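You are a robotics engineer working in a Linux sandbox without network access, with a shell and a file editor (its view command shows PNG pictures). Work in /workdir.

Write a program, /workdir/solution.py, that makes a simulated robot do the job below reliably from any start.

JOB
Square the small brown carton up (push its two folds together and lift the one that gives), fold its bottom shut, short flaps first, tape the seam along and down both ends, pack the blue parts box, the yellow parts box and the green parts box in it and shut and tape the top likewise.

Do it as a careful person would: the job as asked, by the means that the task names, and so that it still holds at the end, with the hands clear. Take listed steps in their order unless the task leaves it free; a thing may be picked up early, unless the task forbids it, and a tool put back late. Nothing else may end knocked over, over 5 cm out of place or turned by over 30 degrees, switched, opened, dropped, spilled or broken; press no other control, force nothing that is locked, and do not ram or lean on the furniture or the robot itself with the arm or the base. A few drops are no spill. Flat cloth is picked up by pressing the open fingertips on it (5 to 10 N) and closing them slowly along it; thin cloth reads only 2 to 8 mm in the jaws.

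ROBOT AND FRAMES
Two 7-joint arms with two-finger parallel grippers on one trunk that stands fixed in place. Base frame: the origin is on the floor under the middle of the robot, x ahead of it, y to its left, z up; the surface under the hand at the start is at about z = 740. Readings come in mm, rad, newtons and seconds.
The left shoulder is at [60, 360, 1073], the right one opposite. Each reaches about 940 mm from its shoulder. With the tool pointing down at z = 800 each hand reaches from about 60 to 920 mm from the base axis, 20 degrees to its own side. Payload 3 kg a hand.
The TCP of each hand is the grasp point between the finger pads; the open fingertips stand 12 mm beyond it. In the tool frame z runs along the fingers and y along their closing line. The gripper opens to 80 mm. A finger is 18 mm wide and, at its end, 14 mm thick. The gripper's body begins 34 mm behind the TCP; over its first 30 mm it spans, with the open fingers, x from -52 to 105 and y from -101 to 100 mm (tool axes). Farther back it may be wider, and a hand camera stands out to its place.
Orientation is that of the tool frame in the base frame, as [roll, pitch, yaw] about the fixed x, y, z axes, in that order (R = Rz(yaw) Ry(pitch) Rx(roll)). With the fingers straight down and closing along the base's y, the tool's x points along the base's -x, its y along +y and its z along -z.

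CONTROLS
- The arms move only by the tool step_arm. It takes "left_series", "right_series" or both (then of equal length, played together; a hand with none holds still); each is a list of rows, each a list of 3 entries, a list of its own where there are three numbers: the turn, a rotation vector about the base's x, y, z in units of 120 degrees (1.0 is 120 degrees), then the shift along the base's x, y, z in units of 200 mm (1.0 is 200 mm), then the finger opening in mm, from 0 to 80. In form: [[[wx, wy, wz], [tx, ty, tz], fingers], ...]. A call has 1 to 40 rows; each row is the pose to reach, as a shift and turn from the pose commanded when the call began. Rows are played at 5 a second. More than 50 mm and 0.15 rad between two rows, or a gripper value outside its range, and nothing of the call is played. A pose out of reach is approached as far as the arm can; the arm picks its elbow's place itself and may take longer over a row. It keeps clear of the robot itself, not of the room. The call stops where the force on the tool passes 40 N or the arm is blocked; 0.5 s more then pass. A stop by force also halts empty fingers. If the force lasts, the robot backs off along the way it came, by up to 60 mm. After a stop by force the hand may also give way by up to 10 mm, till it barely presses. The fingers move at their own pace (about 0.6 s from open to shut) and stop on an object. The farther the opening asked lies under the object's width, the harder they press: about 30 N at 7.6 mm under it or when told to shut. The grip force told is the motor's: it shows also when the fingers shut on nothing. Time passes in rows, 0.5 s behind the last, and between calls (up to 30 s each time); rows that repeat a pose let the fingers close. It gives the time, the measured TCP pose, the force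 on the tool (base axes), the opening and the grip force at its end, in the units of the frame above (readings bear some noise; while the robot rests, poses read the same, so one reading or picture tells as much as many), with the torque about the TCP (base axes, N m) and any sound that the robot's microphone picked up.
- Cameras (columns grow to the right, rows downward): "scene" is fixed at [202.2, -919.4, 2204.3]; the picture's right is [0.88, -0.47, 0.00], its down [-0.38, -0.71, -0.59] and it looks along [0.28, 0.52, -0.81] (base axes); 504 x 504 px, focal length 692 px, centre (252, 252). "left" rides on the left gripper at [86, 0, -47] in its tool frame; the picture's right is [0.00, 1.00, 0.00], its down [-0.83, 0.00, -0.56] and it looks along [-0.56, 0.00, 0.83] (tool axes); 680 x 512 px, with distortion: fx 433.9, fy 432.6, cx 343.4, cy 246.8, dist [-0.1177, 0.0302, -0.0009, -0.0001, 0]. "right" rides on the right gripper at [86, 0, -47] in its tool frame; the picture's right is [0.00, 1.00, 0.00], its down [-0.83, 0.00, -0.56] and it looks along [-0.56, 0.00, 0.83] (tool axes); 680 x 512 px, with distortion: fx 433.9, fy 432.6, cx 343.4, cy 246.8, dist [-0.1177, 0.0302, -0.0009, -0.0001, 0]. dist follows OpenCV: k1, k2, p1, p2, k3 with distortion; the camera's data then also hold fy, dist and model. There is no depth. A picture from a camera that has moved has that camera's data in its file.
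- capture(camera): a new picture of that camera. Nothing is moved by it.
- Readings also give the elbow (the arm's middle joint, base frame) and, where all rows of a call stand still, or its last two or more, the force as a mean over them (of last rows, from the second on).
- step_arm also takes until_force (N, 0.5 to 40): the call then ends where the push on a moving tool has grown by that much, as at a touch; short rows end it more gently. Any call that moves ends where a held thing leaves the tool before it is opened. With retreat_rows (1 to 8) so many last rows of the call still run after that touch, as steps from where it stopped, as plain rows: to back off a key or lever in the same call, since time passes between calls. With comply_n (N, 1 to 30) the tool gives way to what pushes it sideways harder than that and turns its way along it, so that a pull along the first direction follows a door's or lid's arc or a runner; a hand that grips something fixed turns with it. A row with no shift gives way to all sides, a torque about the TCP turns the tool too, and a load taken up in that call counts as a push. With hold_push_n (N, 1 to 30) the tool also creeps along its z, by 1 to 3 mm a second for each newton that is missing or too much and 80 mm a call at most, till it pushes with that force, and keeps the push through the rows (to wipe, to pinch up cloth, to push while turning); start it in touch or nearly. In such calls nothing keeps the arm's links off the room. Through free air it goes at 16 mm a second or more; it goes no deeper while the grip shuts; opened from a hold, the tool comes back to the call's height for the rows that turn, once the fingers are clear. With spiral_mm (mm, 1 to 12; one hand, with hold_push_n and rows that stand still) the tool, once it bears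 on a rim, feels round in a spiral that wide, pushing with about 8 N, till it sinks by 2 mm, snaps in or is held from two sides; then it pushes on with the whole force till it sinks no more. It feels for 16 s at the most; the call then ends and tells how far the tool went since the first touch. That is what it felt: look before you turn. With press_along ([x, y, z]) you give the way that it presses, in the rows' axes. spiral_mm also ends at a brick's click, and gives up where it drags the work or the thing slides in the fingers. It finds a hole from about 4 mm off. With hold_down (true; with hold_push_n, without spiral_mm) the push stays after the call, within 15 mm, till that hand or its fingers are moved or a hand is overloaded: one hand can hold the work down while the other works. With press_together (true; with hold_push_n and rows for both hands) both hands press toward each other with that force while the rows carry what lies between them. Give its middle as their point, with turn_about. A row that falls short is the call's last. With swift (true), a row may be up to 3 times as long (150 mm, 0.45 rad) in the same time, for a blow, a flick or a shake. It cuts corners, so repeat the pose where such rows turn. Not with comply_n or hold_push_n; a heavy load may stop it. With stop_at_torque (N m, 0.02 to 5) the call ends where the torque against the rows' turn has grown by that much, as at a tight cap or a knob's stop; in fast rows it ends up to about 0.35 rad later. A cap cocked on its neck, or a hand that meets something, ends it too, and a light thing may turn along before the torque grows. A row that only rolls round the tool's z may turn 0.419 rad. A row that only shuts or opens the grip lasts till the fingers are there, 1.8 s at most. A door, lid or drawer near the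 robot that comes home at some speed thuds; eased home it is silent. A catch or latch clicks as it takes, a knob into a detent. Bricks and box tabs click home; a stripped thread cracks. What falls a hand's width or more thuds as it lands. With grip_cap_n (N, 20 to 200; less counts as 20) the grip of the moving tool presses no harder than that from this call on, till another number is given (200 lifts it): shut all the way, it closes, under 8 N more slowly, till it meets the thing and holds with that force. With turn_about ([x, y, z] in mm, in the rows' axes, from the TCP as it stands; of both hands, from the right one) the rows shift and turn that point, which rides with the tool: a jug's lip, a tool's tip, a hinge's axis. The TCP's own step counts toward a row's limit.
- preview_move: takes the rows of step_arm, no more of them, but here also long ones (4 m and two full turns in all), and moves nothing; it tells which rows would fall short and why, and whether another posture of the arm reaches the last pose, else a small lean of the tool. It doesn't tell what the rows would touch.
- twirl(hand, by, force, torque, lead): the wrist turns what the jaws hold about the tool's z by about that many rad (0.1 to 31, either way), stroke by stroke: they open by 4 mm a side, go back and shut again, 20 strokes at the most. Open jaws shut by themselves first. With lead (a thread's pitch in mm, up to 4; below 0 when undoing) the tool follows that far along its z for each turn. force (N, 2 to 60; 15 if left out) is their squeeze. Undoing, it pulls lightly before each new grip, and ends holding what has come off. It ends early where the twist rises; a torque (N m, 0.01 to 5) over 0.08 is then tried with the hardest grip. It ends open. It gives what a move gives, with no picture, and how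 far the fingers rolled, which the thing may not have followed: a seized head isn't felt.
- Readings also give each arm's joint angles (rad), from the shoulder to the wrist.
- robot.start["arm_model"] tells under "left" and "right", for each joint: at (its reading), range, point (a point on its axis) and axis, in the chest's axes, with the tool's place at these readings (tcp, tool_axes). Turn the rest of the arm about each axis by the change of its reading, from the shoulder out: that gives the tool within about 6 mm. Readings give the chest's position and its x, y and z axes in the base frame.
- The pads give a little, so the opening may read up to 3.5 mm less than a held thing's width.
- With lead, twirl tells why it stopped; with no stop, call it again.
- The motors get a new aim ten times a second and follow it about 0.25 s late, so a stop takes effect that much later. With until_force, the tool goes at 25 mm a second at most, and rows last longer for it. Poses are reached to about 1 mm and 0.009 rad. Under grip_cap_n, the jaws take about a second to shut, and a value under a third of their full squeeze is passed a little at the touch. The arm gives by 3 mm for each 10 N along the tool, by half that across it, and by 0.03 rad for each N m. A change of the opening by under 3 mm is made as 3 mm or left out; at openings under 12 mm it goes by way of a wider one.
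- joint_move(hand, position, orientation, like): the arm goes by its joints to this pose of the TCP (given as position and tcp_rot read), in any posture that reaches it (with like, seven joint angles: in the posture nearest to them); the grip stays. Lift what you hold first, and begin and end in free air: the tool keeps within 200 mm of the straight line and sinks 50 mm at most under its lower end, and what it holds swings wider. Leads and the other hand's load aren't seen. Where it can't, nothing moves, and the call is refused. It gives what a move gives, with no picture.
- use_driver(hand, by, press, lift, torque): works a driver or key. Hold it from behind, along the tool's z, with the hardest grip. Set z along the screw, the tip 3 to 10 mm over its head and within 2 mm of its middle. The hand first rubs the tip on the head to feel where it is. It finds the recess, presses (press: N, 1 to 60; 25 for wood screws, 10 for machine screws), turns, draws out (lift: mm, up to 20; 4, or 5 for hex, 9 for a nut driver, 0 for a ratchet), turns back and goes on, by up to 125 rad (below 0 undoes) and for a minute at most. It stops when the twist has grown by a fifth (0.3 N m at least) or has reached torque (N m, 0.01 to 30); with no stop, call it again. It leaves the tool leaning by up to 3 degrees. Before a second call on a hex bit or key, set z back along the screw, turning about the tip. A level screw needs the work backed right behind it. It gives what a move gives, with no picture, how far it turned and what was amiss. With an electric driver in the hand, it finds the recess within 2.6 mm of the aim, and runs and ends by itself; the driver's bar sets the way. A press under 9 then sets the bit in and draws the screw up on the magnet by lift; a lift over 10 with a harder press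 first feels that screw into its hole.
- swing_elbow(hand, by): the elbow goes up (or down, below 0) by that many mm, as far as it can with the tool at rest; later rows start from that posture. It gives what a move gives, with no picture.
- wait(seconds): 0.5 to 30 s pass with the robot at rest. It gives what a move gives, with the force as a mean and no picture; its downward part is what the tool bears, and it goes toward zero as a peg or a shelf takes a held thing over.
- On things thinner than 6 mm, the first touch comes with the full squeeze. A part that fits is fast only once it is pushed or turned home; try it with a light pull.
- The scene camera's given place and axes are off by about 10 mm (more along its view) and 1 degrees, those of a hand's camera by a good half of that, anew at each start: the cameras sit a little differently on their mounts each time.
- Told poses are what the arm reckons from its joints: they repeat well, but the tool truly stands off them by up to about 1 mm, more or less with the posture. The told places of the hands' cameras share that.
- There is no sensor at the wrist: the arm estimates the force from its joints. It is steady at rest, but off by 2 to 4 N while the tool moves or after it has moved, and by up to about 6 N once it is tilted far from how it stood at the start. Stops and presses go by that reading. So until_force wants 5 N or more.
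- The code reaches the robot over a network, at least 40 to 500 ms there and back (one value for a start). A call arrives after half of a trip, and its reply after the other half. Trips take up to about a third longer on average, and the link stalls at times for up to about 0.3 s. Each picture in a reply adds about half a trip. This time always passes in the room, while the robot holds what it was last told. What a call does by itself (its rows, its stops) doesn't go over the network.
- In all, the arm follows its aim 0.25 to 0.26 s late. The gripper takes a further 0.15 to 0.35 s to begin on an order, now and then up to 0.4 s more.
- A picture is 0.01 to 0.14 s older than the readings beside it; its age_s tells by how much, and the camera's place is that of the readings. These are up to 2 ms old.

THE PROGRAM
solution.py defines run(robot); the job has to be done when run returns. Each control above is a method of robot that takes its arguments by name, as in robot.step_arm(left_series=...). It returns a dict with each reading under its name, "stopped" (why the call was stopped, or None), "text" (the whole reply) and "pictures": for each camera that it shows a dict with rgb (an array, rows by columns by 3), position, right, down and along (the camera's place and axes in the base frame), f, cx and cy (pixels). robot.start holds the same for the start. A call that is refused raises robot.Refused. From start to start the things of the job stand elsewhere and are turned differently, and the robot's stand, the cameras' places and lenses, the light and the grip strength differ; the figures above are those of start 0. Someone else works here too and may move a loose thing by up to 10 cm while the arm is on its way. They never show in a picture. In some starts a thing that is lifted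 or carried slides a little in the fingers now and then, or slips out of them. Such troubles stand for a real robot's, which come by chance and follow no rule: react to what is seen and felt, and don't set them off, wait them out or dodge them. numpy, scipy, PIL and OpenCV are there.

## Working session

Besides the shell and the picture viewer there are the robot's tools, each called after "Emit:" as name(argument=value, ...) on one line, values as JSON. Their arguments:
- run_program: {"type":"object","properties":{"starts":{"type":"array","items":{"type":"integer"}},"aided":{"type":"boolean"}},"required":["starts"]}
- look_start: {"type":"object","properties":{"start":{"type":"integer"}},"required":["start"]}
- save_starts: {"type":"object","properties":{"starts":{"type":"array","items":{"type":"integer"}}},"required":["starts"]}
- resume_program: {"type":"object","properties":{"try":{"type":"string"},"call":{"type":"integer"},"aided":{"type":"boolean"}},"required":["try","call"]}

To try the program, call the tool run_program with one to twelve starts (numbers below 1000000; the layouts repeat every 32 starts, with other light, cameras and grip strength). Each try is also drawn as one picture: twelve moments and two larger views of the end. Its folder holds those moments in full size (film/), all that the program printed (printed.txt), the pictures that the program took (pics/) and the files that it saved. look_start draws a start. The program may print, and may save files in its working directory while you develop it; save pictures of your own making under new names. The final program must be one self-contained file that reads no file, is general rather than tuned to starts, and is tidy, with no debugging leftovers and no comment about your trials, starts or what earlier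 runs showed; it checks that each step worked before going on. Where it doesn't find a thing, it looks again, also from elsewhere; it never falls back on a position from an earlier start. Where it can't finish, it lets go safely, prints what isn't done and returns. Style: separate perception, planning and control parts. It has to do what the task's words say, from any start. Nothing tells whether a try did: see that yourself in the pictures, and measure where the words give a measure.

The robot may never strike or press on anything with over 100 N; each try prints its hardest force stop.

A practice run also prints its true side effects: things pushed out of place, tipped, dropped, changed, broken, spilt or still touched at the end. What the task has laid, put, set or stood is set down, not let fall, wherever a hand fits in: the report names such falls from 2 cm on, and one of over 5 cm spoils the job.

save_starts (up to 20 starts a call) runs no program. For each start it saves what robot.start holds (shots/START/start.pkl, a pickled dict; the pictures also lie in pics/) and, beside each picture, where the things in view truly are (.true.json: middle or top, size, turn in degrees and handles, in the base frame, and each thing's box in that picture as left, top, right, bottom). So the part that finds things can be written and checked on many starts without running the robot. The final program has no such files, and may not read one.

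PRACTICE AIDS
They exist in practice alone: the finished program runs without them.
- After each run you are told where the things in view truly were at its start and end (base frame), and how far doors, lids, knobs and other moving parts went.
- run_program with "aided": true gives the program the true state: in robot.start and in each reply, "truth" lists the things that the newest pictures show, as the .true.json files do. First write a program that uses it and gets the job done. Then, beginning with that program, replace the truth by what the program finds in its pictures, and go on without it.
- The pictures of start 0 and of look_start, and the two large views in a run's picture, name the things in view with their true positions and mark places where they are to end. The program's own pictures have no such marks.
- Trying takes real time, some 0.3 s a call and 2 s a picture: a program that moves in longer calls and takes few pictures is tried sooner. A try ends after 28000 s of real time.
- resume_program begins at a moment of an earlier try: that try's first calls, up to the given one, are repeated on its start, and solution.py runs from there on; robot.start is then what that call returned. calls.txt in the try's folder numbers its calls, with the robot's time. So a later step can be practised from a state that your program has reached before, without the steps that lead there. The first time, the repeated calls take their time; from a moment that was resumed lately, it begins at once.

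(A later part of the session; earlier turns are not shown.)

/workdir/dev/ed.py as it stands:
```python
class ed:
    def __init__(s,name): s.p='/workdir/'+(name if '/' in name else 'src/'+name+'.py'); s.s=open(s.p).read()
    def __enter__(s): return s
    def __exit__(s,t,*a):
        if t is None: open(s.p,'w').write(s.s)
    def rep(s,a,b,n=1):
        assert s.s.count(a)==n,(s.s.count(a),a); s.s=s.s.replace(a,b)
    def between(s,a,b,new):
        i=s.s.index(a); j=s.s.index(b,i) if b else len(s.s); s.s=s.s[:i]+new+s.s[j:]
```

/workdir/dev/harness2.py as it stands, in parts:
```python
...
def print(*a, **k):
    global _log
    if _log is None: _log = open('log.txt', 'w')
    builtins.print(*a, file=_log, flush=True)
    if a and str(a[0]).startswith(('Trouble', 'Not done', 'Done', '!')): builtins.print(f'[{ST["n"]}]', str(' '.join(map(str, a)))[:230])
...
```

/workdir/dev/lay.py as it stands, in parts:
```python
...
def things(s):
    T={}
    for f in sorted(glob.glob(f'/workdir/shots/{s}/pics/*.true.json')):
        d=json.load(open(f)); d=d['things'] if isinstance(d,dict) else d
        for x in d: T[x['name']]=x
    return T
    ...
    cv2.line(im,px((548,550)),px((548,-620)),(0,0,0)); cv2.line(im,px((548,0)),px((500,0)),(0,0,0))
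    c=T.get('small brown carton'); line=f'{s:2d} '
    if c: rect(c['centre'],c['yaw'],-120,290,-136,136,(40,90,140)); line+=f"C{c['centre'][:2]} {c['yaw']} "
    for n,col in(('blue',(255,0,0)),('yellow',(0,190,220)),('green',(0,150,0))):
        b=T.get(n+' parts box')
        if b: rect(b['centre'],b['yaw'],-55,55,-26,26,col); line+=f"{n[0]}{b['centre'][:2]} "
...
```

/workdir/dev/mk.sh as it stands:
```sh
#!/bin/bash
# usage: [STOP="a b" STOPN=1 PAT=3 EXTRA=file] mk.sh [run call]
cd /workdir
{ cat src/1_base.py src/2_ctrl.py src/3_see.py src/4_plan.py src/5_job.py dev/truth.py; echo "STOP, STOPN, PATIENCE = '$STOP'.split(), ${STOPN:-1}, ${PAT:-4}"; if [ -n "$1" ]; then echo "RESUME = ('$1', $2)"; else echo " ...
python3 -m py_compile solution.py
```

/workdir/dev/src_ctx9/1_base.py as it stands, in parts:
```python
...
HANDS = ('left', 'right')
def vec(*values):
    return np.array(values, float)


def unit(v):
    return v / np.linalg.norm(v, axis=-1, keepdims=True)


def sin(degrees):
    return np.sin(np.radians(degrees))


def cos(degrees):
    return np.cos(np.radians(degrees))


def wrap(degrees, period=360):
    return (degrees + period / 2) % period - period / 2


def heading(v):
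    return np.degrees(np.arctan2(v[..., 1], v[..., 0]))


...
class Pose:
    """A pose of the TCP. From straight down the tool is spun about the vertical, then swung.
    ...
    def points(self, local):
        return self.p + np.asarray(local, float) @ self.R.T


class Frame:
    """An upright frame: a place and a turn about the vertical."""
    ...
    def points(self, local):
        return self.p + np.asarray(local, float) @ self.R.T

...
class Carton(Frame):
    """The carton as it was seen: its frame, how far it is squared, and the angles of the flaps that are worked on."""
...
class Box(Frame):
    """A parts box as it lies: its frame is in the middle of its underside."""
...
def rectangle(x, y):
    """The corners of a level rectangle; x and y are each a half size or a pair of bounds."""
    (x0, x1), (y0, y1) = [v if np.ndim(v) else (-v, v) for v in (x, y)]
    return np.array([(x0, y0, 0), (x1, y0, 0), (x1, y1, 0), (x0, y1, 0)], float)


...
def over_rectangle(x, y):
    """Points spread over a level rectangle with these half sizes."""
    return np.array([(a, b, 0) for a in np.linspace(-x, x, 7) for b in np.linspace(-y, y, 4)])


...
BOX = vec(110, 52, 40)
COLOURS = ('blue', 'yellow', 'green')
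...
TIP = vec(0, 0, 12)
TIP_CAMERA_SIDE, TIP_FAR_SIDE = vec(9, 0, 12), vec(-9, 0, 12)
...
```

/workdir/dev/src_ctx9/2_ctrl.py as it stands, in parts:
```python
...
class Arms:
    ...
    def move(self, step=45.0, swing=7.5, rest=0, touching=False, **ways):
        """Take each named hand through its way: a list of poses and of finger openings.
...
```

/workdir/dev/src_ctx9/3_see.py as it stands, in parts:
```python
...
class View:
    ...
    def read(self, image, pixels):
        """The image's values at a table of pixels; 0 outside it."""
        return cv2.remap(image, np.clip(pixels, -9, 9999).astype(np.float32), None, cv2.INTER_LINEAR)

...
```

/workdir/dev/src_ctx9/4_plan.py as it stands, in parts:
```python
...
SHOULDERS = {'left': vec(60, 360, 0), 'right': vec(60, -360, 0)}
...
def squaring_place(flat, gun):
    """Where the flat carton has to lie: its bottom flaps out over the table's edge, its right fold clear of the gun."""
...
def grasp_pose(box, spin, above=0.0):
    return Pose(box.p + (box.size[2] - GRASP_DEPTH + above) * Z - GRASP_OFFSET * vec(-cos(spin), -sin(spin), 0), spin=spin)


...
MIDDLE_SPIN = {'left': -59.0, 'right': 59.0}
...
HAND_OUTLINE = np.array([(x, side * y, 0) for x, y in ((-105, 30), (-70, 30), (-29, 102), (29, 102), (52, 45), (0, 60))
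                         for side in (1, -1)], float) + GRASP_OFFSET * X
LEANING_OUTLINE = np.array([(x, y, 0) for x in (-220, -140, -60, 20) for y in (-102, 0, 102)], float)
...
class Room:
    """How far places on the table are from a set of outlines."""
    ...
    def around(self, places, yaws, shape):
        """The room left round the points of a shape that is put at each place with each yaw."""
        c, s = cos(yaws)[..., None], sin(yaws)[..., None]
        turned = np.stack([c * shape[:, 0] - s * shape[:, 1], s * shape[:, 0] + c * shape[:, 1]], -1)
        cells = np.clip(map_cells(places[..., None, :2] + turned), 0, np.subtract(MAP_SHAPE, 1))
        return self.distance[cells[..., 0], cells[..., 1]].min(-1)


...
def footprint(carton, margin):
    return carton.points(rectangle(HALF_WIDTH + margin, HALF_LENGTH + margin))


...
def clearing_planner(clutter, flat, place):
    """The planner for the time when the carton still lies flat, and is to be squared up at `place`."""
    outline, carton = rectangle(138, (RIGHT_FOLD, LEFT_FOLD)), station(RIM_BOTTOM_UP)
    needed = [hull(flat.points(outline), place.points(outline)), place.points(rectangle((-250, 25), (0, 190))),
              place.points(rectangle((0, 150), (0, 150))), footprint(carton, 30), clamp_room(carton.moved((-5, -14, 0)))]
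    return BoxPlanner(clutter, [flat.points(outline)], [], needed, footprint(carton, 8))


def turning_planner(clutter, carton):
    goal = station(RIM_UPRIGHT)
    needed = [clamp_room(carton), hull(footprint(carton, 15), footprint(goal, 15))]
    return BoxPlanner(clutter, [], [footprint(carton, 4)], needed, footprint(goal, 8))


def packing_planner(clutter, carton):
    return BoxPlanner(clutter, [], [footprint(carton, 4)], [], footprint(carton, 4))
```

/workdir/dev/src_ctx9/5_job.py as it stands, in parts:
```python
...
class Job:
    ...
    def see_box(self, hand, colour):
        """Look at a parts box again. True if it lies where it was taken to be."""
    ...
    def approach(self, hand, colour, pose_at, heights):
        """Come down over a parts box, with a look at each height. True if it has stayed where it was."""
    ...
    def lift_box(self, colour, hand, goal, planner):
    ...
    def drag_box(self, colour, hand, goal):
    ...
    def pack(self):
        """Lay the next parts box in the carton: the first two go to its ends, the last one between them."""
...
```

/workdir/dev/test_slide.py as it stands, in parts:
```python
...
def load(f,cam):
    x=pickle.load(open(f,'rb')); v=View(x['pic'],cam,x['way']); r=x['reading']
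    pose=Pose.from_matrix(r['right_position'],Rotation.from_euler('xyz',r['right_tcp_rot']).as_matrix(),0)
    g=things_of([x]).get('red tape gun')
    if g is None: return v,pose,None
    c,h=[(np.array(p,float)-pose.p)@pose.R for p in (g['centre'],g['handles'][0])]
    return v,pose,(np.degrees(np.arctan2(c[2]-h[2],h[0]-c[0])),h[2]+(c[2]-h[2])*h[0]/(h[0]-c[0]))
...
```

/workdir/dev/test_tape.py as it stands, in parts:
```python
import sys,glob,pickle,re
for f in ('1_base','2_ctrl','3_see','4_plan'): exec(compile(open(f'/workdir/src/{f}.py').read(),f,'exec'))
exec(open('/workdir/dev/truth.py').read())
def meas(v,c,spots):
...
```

View /workdir/runs/064_start72/film.png

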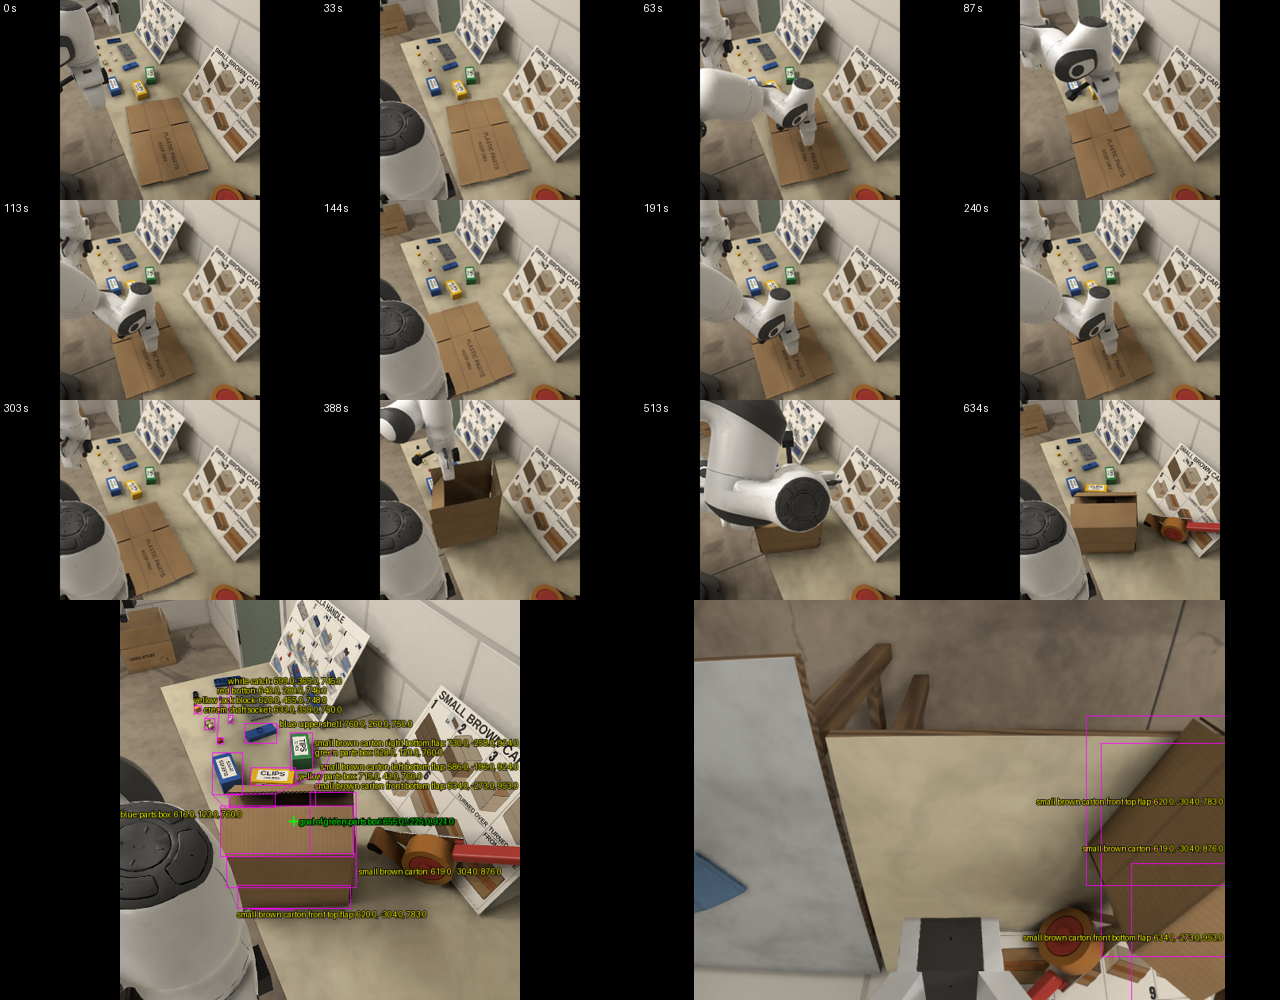

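```bash
cd /workdir; cat > /tmp/e.py <<'E'
import sys; sys.path.insert(0,'/workdir/dev')
from ed import ed
with ed('4_plan') as f:
    f.rep("""UPRIGHT_REACH, LEANING_REACH = 778.0, 912.0
""","""SHOULDER_HEIGHT, ARM_LENGTH, WRIST_BEHIND, WRIST_BESIDE = 1073.0, 715.0, 207.0, 88.0
# How far from its shoulder a hand works with ease on the table.
UPRIGHT_REACH, LEANING_REACH = 778.0, 850.0
""")
    f.rep('''def station(rim,''','''def within_reach(hand, pose, shifts):
    """Whether the arm gets to a pose that is moved by each of these shifts."""
    axis = pose.R[:, 2]
    back = SHOULDERS[hand] + SHOULDER_HEIGHT * Z - (pose.p + shifts - WRIST_BEHIND * axis)
    return np.hypot(back @ axis, np.linalg.norm(np.cross(back, axis), axis=-1) - WRIST_BESIDE) < ARM_LENGTH


def station(rim,''')
    f.between('def drag_pose(hand, box, point, above)','STEP_COSTS =','''MIDDLE_SPIN = {'left': -59.0, 'right': 59.0}


def drag_poses(hand, box):
    """The poses with the shut fingers on top of a box, the handiest first.

    The hand leans away from its shoulder, no more than its fingertips still grip at, and presses as
    near to the middle as it can. Where there is no room for that, it stands upright with any spin.
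    """
    out, top = box.p - SHOULDERS[hand], box.size[2] * Z
    lean, nearest = np.interp(np.hypot(*out[:2]), [740, 880], [8, 42]), np.maximum(box.size / 2 - (17, 22, 99), 0) * -np.sign(out @ box.R)
    for share in np.linspace(0, 1, 9):
        yield Frame(box.points(share * nearest), heading(out)).pose(top, 0, lean, np.copysign(180, MIDDLE_SPIN[hand]), by=TIP_FAR_SIDE)
    for spin in sorted(range(-140, 141, 14), key=abs):
        yield Pose(box.p + top + TIP, spin=heading(out) + MIDDLE_SPIN[hand] + spin)


''')
    f.rep("for x in (-220, -140, -60, 20) for y","for x in (-20, 60, 140, 220) for y")
    f.between('''    @staticmethod
    def reaches(''','    def steps_left','''    def drag_fits(self, hand, pose, shifts):
        """Whether the hand can have this pose on top of a box, moved by each of the shifts."""
        room, outline = (self.upright, LEANING_OUTLINE) if pose.swing.any() else (self.tall, HAND_OUTLINE)
        return within_reach(hand, pose, shifts) & (room.around(pose.p + shifts, np.array(pose.spin), outline) > 9)

    def drag_pose(self, hand, box):
        """The pose in which the hand drags this box, or None."""
        key = hand, *box.p, box.yaw
        if key not in self.known:
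            self.known[key] = next((pose for pose in drag_poses(hand, box) if self.drag_fits(hand, pose, 0)), None)
        return self.known[key]

''')
    f.rep("""        return np.select([aside & can('right', self.tall_later), aside & can('left', self.tall_later),
                          aside & self.reaches('left', places, self.upright_later),
""","""        out = (places - SHOULDERS['left'])[..., :2]
        near = (np.linalg.norm(out, axis=-1) < LEANING_REACH) & (self.upright_later.around(places, heading(-out), LEANING_OUTLINE) > 15)
        return np.select([aside & can('right', self.tall_later), aside & can('left', self.tall_later), aside & near,
""")
    f.rep("""        reach = lambda hand, p: np.linalg.norm((p - SHOULDERS[hand])[..., :2], axis=-1)
""","")
    f.between("            way = box.p + np.linspace(0.1, 1, 8)","        found = []","""            shifts = np.linspace(0.1, 1, 8)[:, None, None] * (places - box.p)
            squeeze = min(9, room.around(box.p, np.array(box.yaw), outline) - 3)
            free = room.around(box.p + shifts, np.array(box.yaw), outline).min(0) > max(squeeze, 1)
            options += [('drag', hand, box.yaw, free & self.drag_fits(hand, self.drag_pose(hand, box), shifts).all(0))
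                        for hand in HANDS if self.drag_pose(hand, box)]
""")
with ed('5_job') as f:
    f.rep("""        for _ in range(6):
            moves = planner.plan""","""        for _ in range(8):
            moves = planner.plan""")
    f.rep("""            all(self.drag_box(colour, hand, goal) if kind == 'drag' else self.lift_box(colour, hand, goal, planner)
                for colour, kind, hand, goal in moves)
""","""            all((self.drag_box if kind == 'drag' else self.lift_box)(colour, hand, goal, planner) for colour, kind, hand, goal in moves)
""")
    f.between("    def drag_box(","    def pack(",'''    def drag_box(self, colour, hand, goal, planner):
        arms, start, pose = self.arms, self.boxes[colour], planner.drag_pose(hand, self.boxes[colour])
        over = lambda box, above: pose + (box.p - start.p + above * Z - 0.5 * max(above - 12, 0) * pose.R[:, 2] * (1, 1, 0))
        arms.opening[hand] = 0.0
        if pose is None or not self.approach(hand, colour, over, (110, 12)):
            return False
        box = self.boxes[colour]
        arms.move(**{hand: over(box, -4.5)}, step=4, rest=1, touching=True)
        arms.move(**{hand: over(goal, -4.5) + 3 * unit(goal.p - box.p)}, step=9, rest=1, touching=True)
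        arms.move(**{hand: [over(goal, 12), over(goal, 110)]}, step=30)
        self.boxes[colour] = goal
        return self.see_box(hand, colour)

''')
    f.rep("""        grasp = lambda box, above=0: grasp_pose(box, spin + wrap(box.yaw - spin, 180), above)
        arms.opening[hand] = box.size[1] + 14
        if not self.approach(hand, colour, grasp, (130, 35)):""","""        grasp = lambda box, above=0: grasp_pose(box, spin + wrap(box.yaw - spin, 180), above)
        arms.opening[hand] = box.size[1] + 14
        if np.isnan(spin) or not self.approach(hand, colour, grasp, (130, 35)):""")
E
python3 /tmp/e.py
cat > dev/plantest.py <<'E'
import sys,time,pickle; sys.path.insert(0,'/workdir/dev')
for f in ('1_base','2_ctrl','4_plan'): exec(compile(open(f'/workdir/src/{f}.py').read(),f,'exec'))
from lay import things
G=pickle.load(open('/workdir/dev/guns.pkl','rb'))
S=0.42; W,H=400,225; im=np.full((H*8,W*4,3),255,np.uint8); COL=dict(blue=(255,0,0),yellow=(0,190,220),green=(0,150,0))
seed=int(sys.argv[1]); L=list(map(int,sys.argv[2:])) or range(32)
for s in L:
    rng=np.random.default_rng(seed*100+s)
    T=things(s); o=np.array([(s%4)*W,(s//4)*H]); px=lambda p:(o+np.array([(480-p[1])*S,(1030-p[0])*S])).astype(int)
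    poly=lambda P,col,t=1:cv2.polylines(im,[np.array([px(p) for p in P])],True,col,t)
    c=T['small brown carton']; flat=Carton((*c['centre'][:2],740),c['yaw']+90,2); gun=Frame((G[s][0]-10,G[s][1],769),G[s][2] if abs(G[s][2])<40 else 5)
    boxes={k:Box((*T[k+' parts box']['centre'][:2],740),T[k+' parts box']['yaw'],BOX) for k in COLOURS}
    sh=380-T.get('red button',{'centre':[0,380]})['centre'][1]
    outl=[Frame((x,y-sh,0),a).points(rectangle(u,v)) for x,y,a,u,v in ((640,380,0,14,14),(765,360,5,56,25),(633,459,0,14,20),(699,465,0,11,15),(695,545,0,7,9),(620,555,0,14,14),(791,517,0,40,88))]+[rectangle((925,1100),(300-sh,900)),rectangle((920,1100),(-700,36-sh))]
    clutter=Room(outl).distance==0
    for P in outl: poly(P,(100,100,100))
    victim=rng.choice(COLOURS) if seed else None; skip=int(rng.choice([0,0,1]))
    def disturb(k,planner):
        global victim,skip,line
        if k!=victim: return False
        if skip: skip-=1; return False
        victim=None; free=planner.room(boxes,k)
        for _ in range(50):
            a=rng.uniform(0,360); b=Box(boxes[k].p+rng.uniform(50,100)*vec(cos(a),sin(a),0),boxes[k].yaw,BOX)
            if free.around(b.p,np.array(b.yaw),over_rectangle(55,26))>12 and np.hypot(*b.p[:2])<920:
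                cv2.line(im,px(boxes[k].p),px(b.p),(0,0,255),2); boxes[k]=b; line+='!'+k[0]+' '; poly(b.outline(),(0,0,255)); return True
    place=squaring_place(flat,gun)
    poly(place.points(rectangle(138,(0,120))),(40,90,140)); poly(footprint(station(0),0),(255,180,255)); cv2.rectangle(im,o,o+(W,H),(0,0,0))
    for k,b in boxes.items(): poly(b.outline(),COL[k])
    t=time.time(); line=f'{s:2d} y{place.p[1]:.0f} '
    def do(planner,allowed,thick):
        global line
        for n in range(8):
            plan=planner.plan(boxes,allowed)
            if not plan: return
            for k,kind,hand,b in plan:
                if disturb(k,planner): break
                line+=f'{k[0]}:{kind[0]}{hand[0]}'+('U' if kind=='drag' and planner.drag_pose(hand,boxes[k]) and not planner.drag_pose(hand,boxes[k]).swing.any() else '')+' '
                b=Box(b.p+np.r_[rng.normal(0,1.5,2),0],b.yaw+rng.normal(0,2 if kind=='drag' else 1),b.size)
                cv2.line(im,px(boxes[k].p),px(b.p),COL[k]); boxes[k]=b
                if thick: poly(b.outline(),COL[k],2)
            line+='. '
        line+='LOOP '
    try:
        do(clearing_planner(clutter,flat,place),dict.fromkeys(COLOURS,2),True); line+='| '
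        do(turning_planner(clutter,Frame((680,-220,923),76)),dict.fromkeys(COLOURS,2),True); line+='| '
        for k in COLOURS:
            P=packing_planner(clutter,station(0)); do(P,{k:0},False)
            if disturb(k,P): do(P,{k:0},False)
            del boxes[k]; line+='/ '
    except Trouble as e: line+='FAIL '+str({k:(b.p[:2].round().tolist(),round(b.yaw)) for k,b in boxes.items()})
    print(line,f'{time.time()-t:.0f}s',flush=True); cv2.putText(im,str(s),o+(3,14),0,.5,(0,0,0))
cv2.imwrite(f'/tmp/p{seed}.png',im)
E
export OMP_NUM_THREADS=1; (python3 dev/plantest.py 0 > /tmp/p0.txt 2>&1 &  python3 dev/plantest.py 1 > /tmp/p1.txt 2>&1; wait); cat /tmp/p0.txt; grep -E "FAIL|LOOP|Error|U" /tmp/p1.txt
```

```text
 0 y-100 y:ll . | | b:ll . / g:dl y:ll . / /  3s
 1 y-100 y:ll g:dl b:ll . | | / y:ll . / g:ll . /  6s
 2 y-100 | | b:ll . / y:ll . / g:dl . /  2s
 3 y-165 g:dl y:ll . | | / y:ll . / g:ll . /  3s
 4 y-100 g:dl b:ll . | | / y:ll . / g:ll . /  3s
 5 y-60 y:ll g:dl b:ll . | | b:ll . / y:ll . / g:ll . /  6s
 6 y-80 | | b:ll . / y:ll . / g:dl . /  2s
 7 y-200 b:ll y:ll g:dl . | | / y:ll . / /  4s
 8 y-170 y:ll . | | / / g:dl . /  1s
 9 y-230 b:dl g:ll y:dl . | | / g:ll g:ll y:dl . / /  10s
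10 y-80 g:dl b:dl . | | g:ll b:dl . / y:ll . / /  7s
11 y-210 g:ll . | | b:ll . / g:ll y:dl . / /  4s
12 y-150 g:dl b:ll . | | / y:ll . / g:ll . /  3s
13 y-250 g:dl b:ll y:dr . | | / y:dl . / /  11s
14 y-230 b:ll y:ll g:dl . | | / / g:ll . /  5s
15 y-100 y:ll . | | / y:ll . / g:dl . /  2s
16 y-250 y:dl y:ll g:dl . | | / / g:ll . /  5s
17 y-70 | | b:dl . / g:dl y:ll . / /  2s
18 y-150 | | / g:dl y:ll . / /  1s
19 y-280 g:dl b:dl y:lr . | | / / g:dl . /  6s
20 y-120 y:ll . | | g:dl b:ll . / y:ll . / /  3s
21 y-160 | | b:dl . / g:dl y:ll . / /  2s
22 y-180 g:dl b:ll . | | b:ll . / / g:ll . /  4s
23 y-210 b:ll . | g:dl . | / / g:ll . /  2s
24 y-50 g:dl b:ll y:ll . | | b:ll . / g:dl y:ll . / /  10s
25 y-220 b:ll y:ll . | | / / g:ll . /  2s
26 y-120 y:ll g:dl . | | b:ll . / / g:ll . /  3s
27 y-210 y:ll . | | / / g:ll . /  1s
28 y-220 y:dl b:ll g:dl . | | / / g:ll . /  6s
29 y-150 g:dl . | | / y:ll . / g:dl . /  2s
30 y-130 b:ll g:lr . | | b:ll . / y:ll . / /  4s
31 y-170 b:ll . | | / g:dl y:ll . / /  2s
16 y-250 y:dl y:ll g:dl . | | !b b:dlU . / / g:ll . /  6s
23 y-210 b:ll . | g:dl . | !b b:dlU . / / g:ll . /  3s
25 y-220 b:ll y:ll . | | / !y y:dlU . / g:ll . /  4s
```

```bash
cd /workdir; export OMP_NUM_THREADS=1; (for s in 2 3 4; do python3 dev/plantest.py $s > /tmp/p$s.txt 2>&1; done &  for s in 5 6 7; do python3 dev/plantest.py $s > /tmp/p$s.txt 2>&1; done; wait); grep -c '!' /tmp/p[2-7].txt; grep -E "FAIL|LOOP|Error" /tmp/p[2-7].txt; dev/mk.sh
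```

```text
Still running in the background as job /tmp/bash_jobs.1000/d2e4751e65b3 (pid 9489).
```

```bash
cat /tmp/bash_jobs.1000/d2e4751e65b3/stdout /tmp/bash_jobs.1000/d2e4751e65b3/stderr
```

```text
/tmp/p2.txt:30
/tmp/p3.txt:29
/tmp/p4.txt:31
/tmp/p5.txt:31
/tmp/p6.txt:32
/tmp/p7.txt:32
/tmp/p5.txt:21 y-160 | | b:dl . !b FAIL {'blue': ([782.0, -82.0], 175), 'yellow': ([672.0, 125.0], -80), 'green': ([801.0, 163.0], -94)} 87s
```

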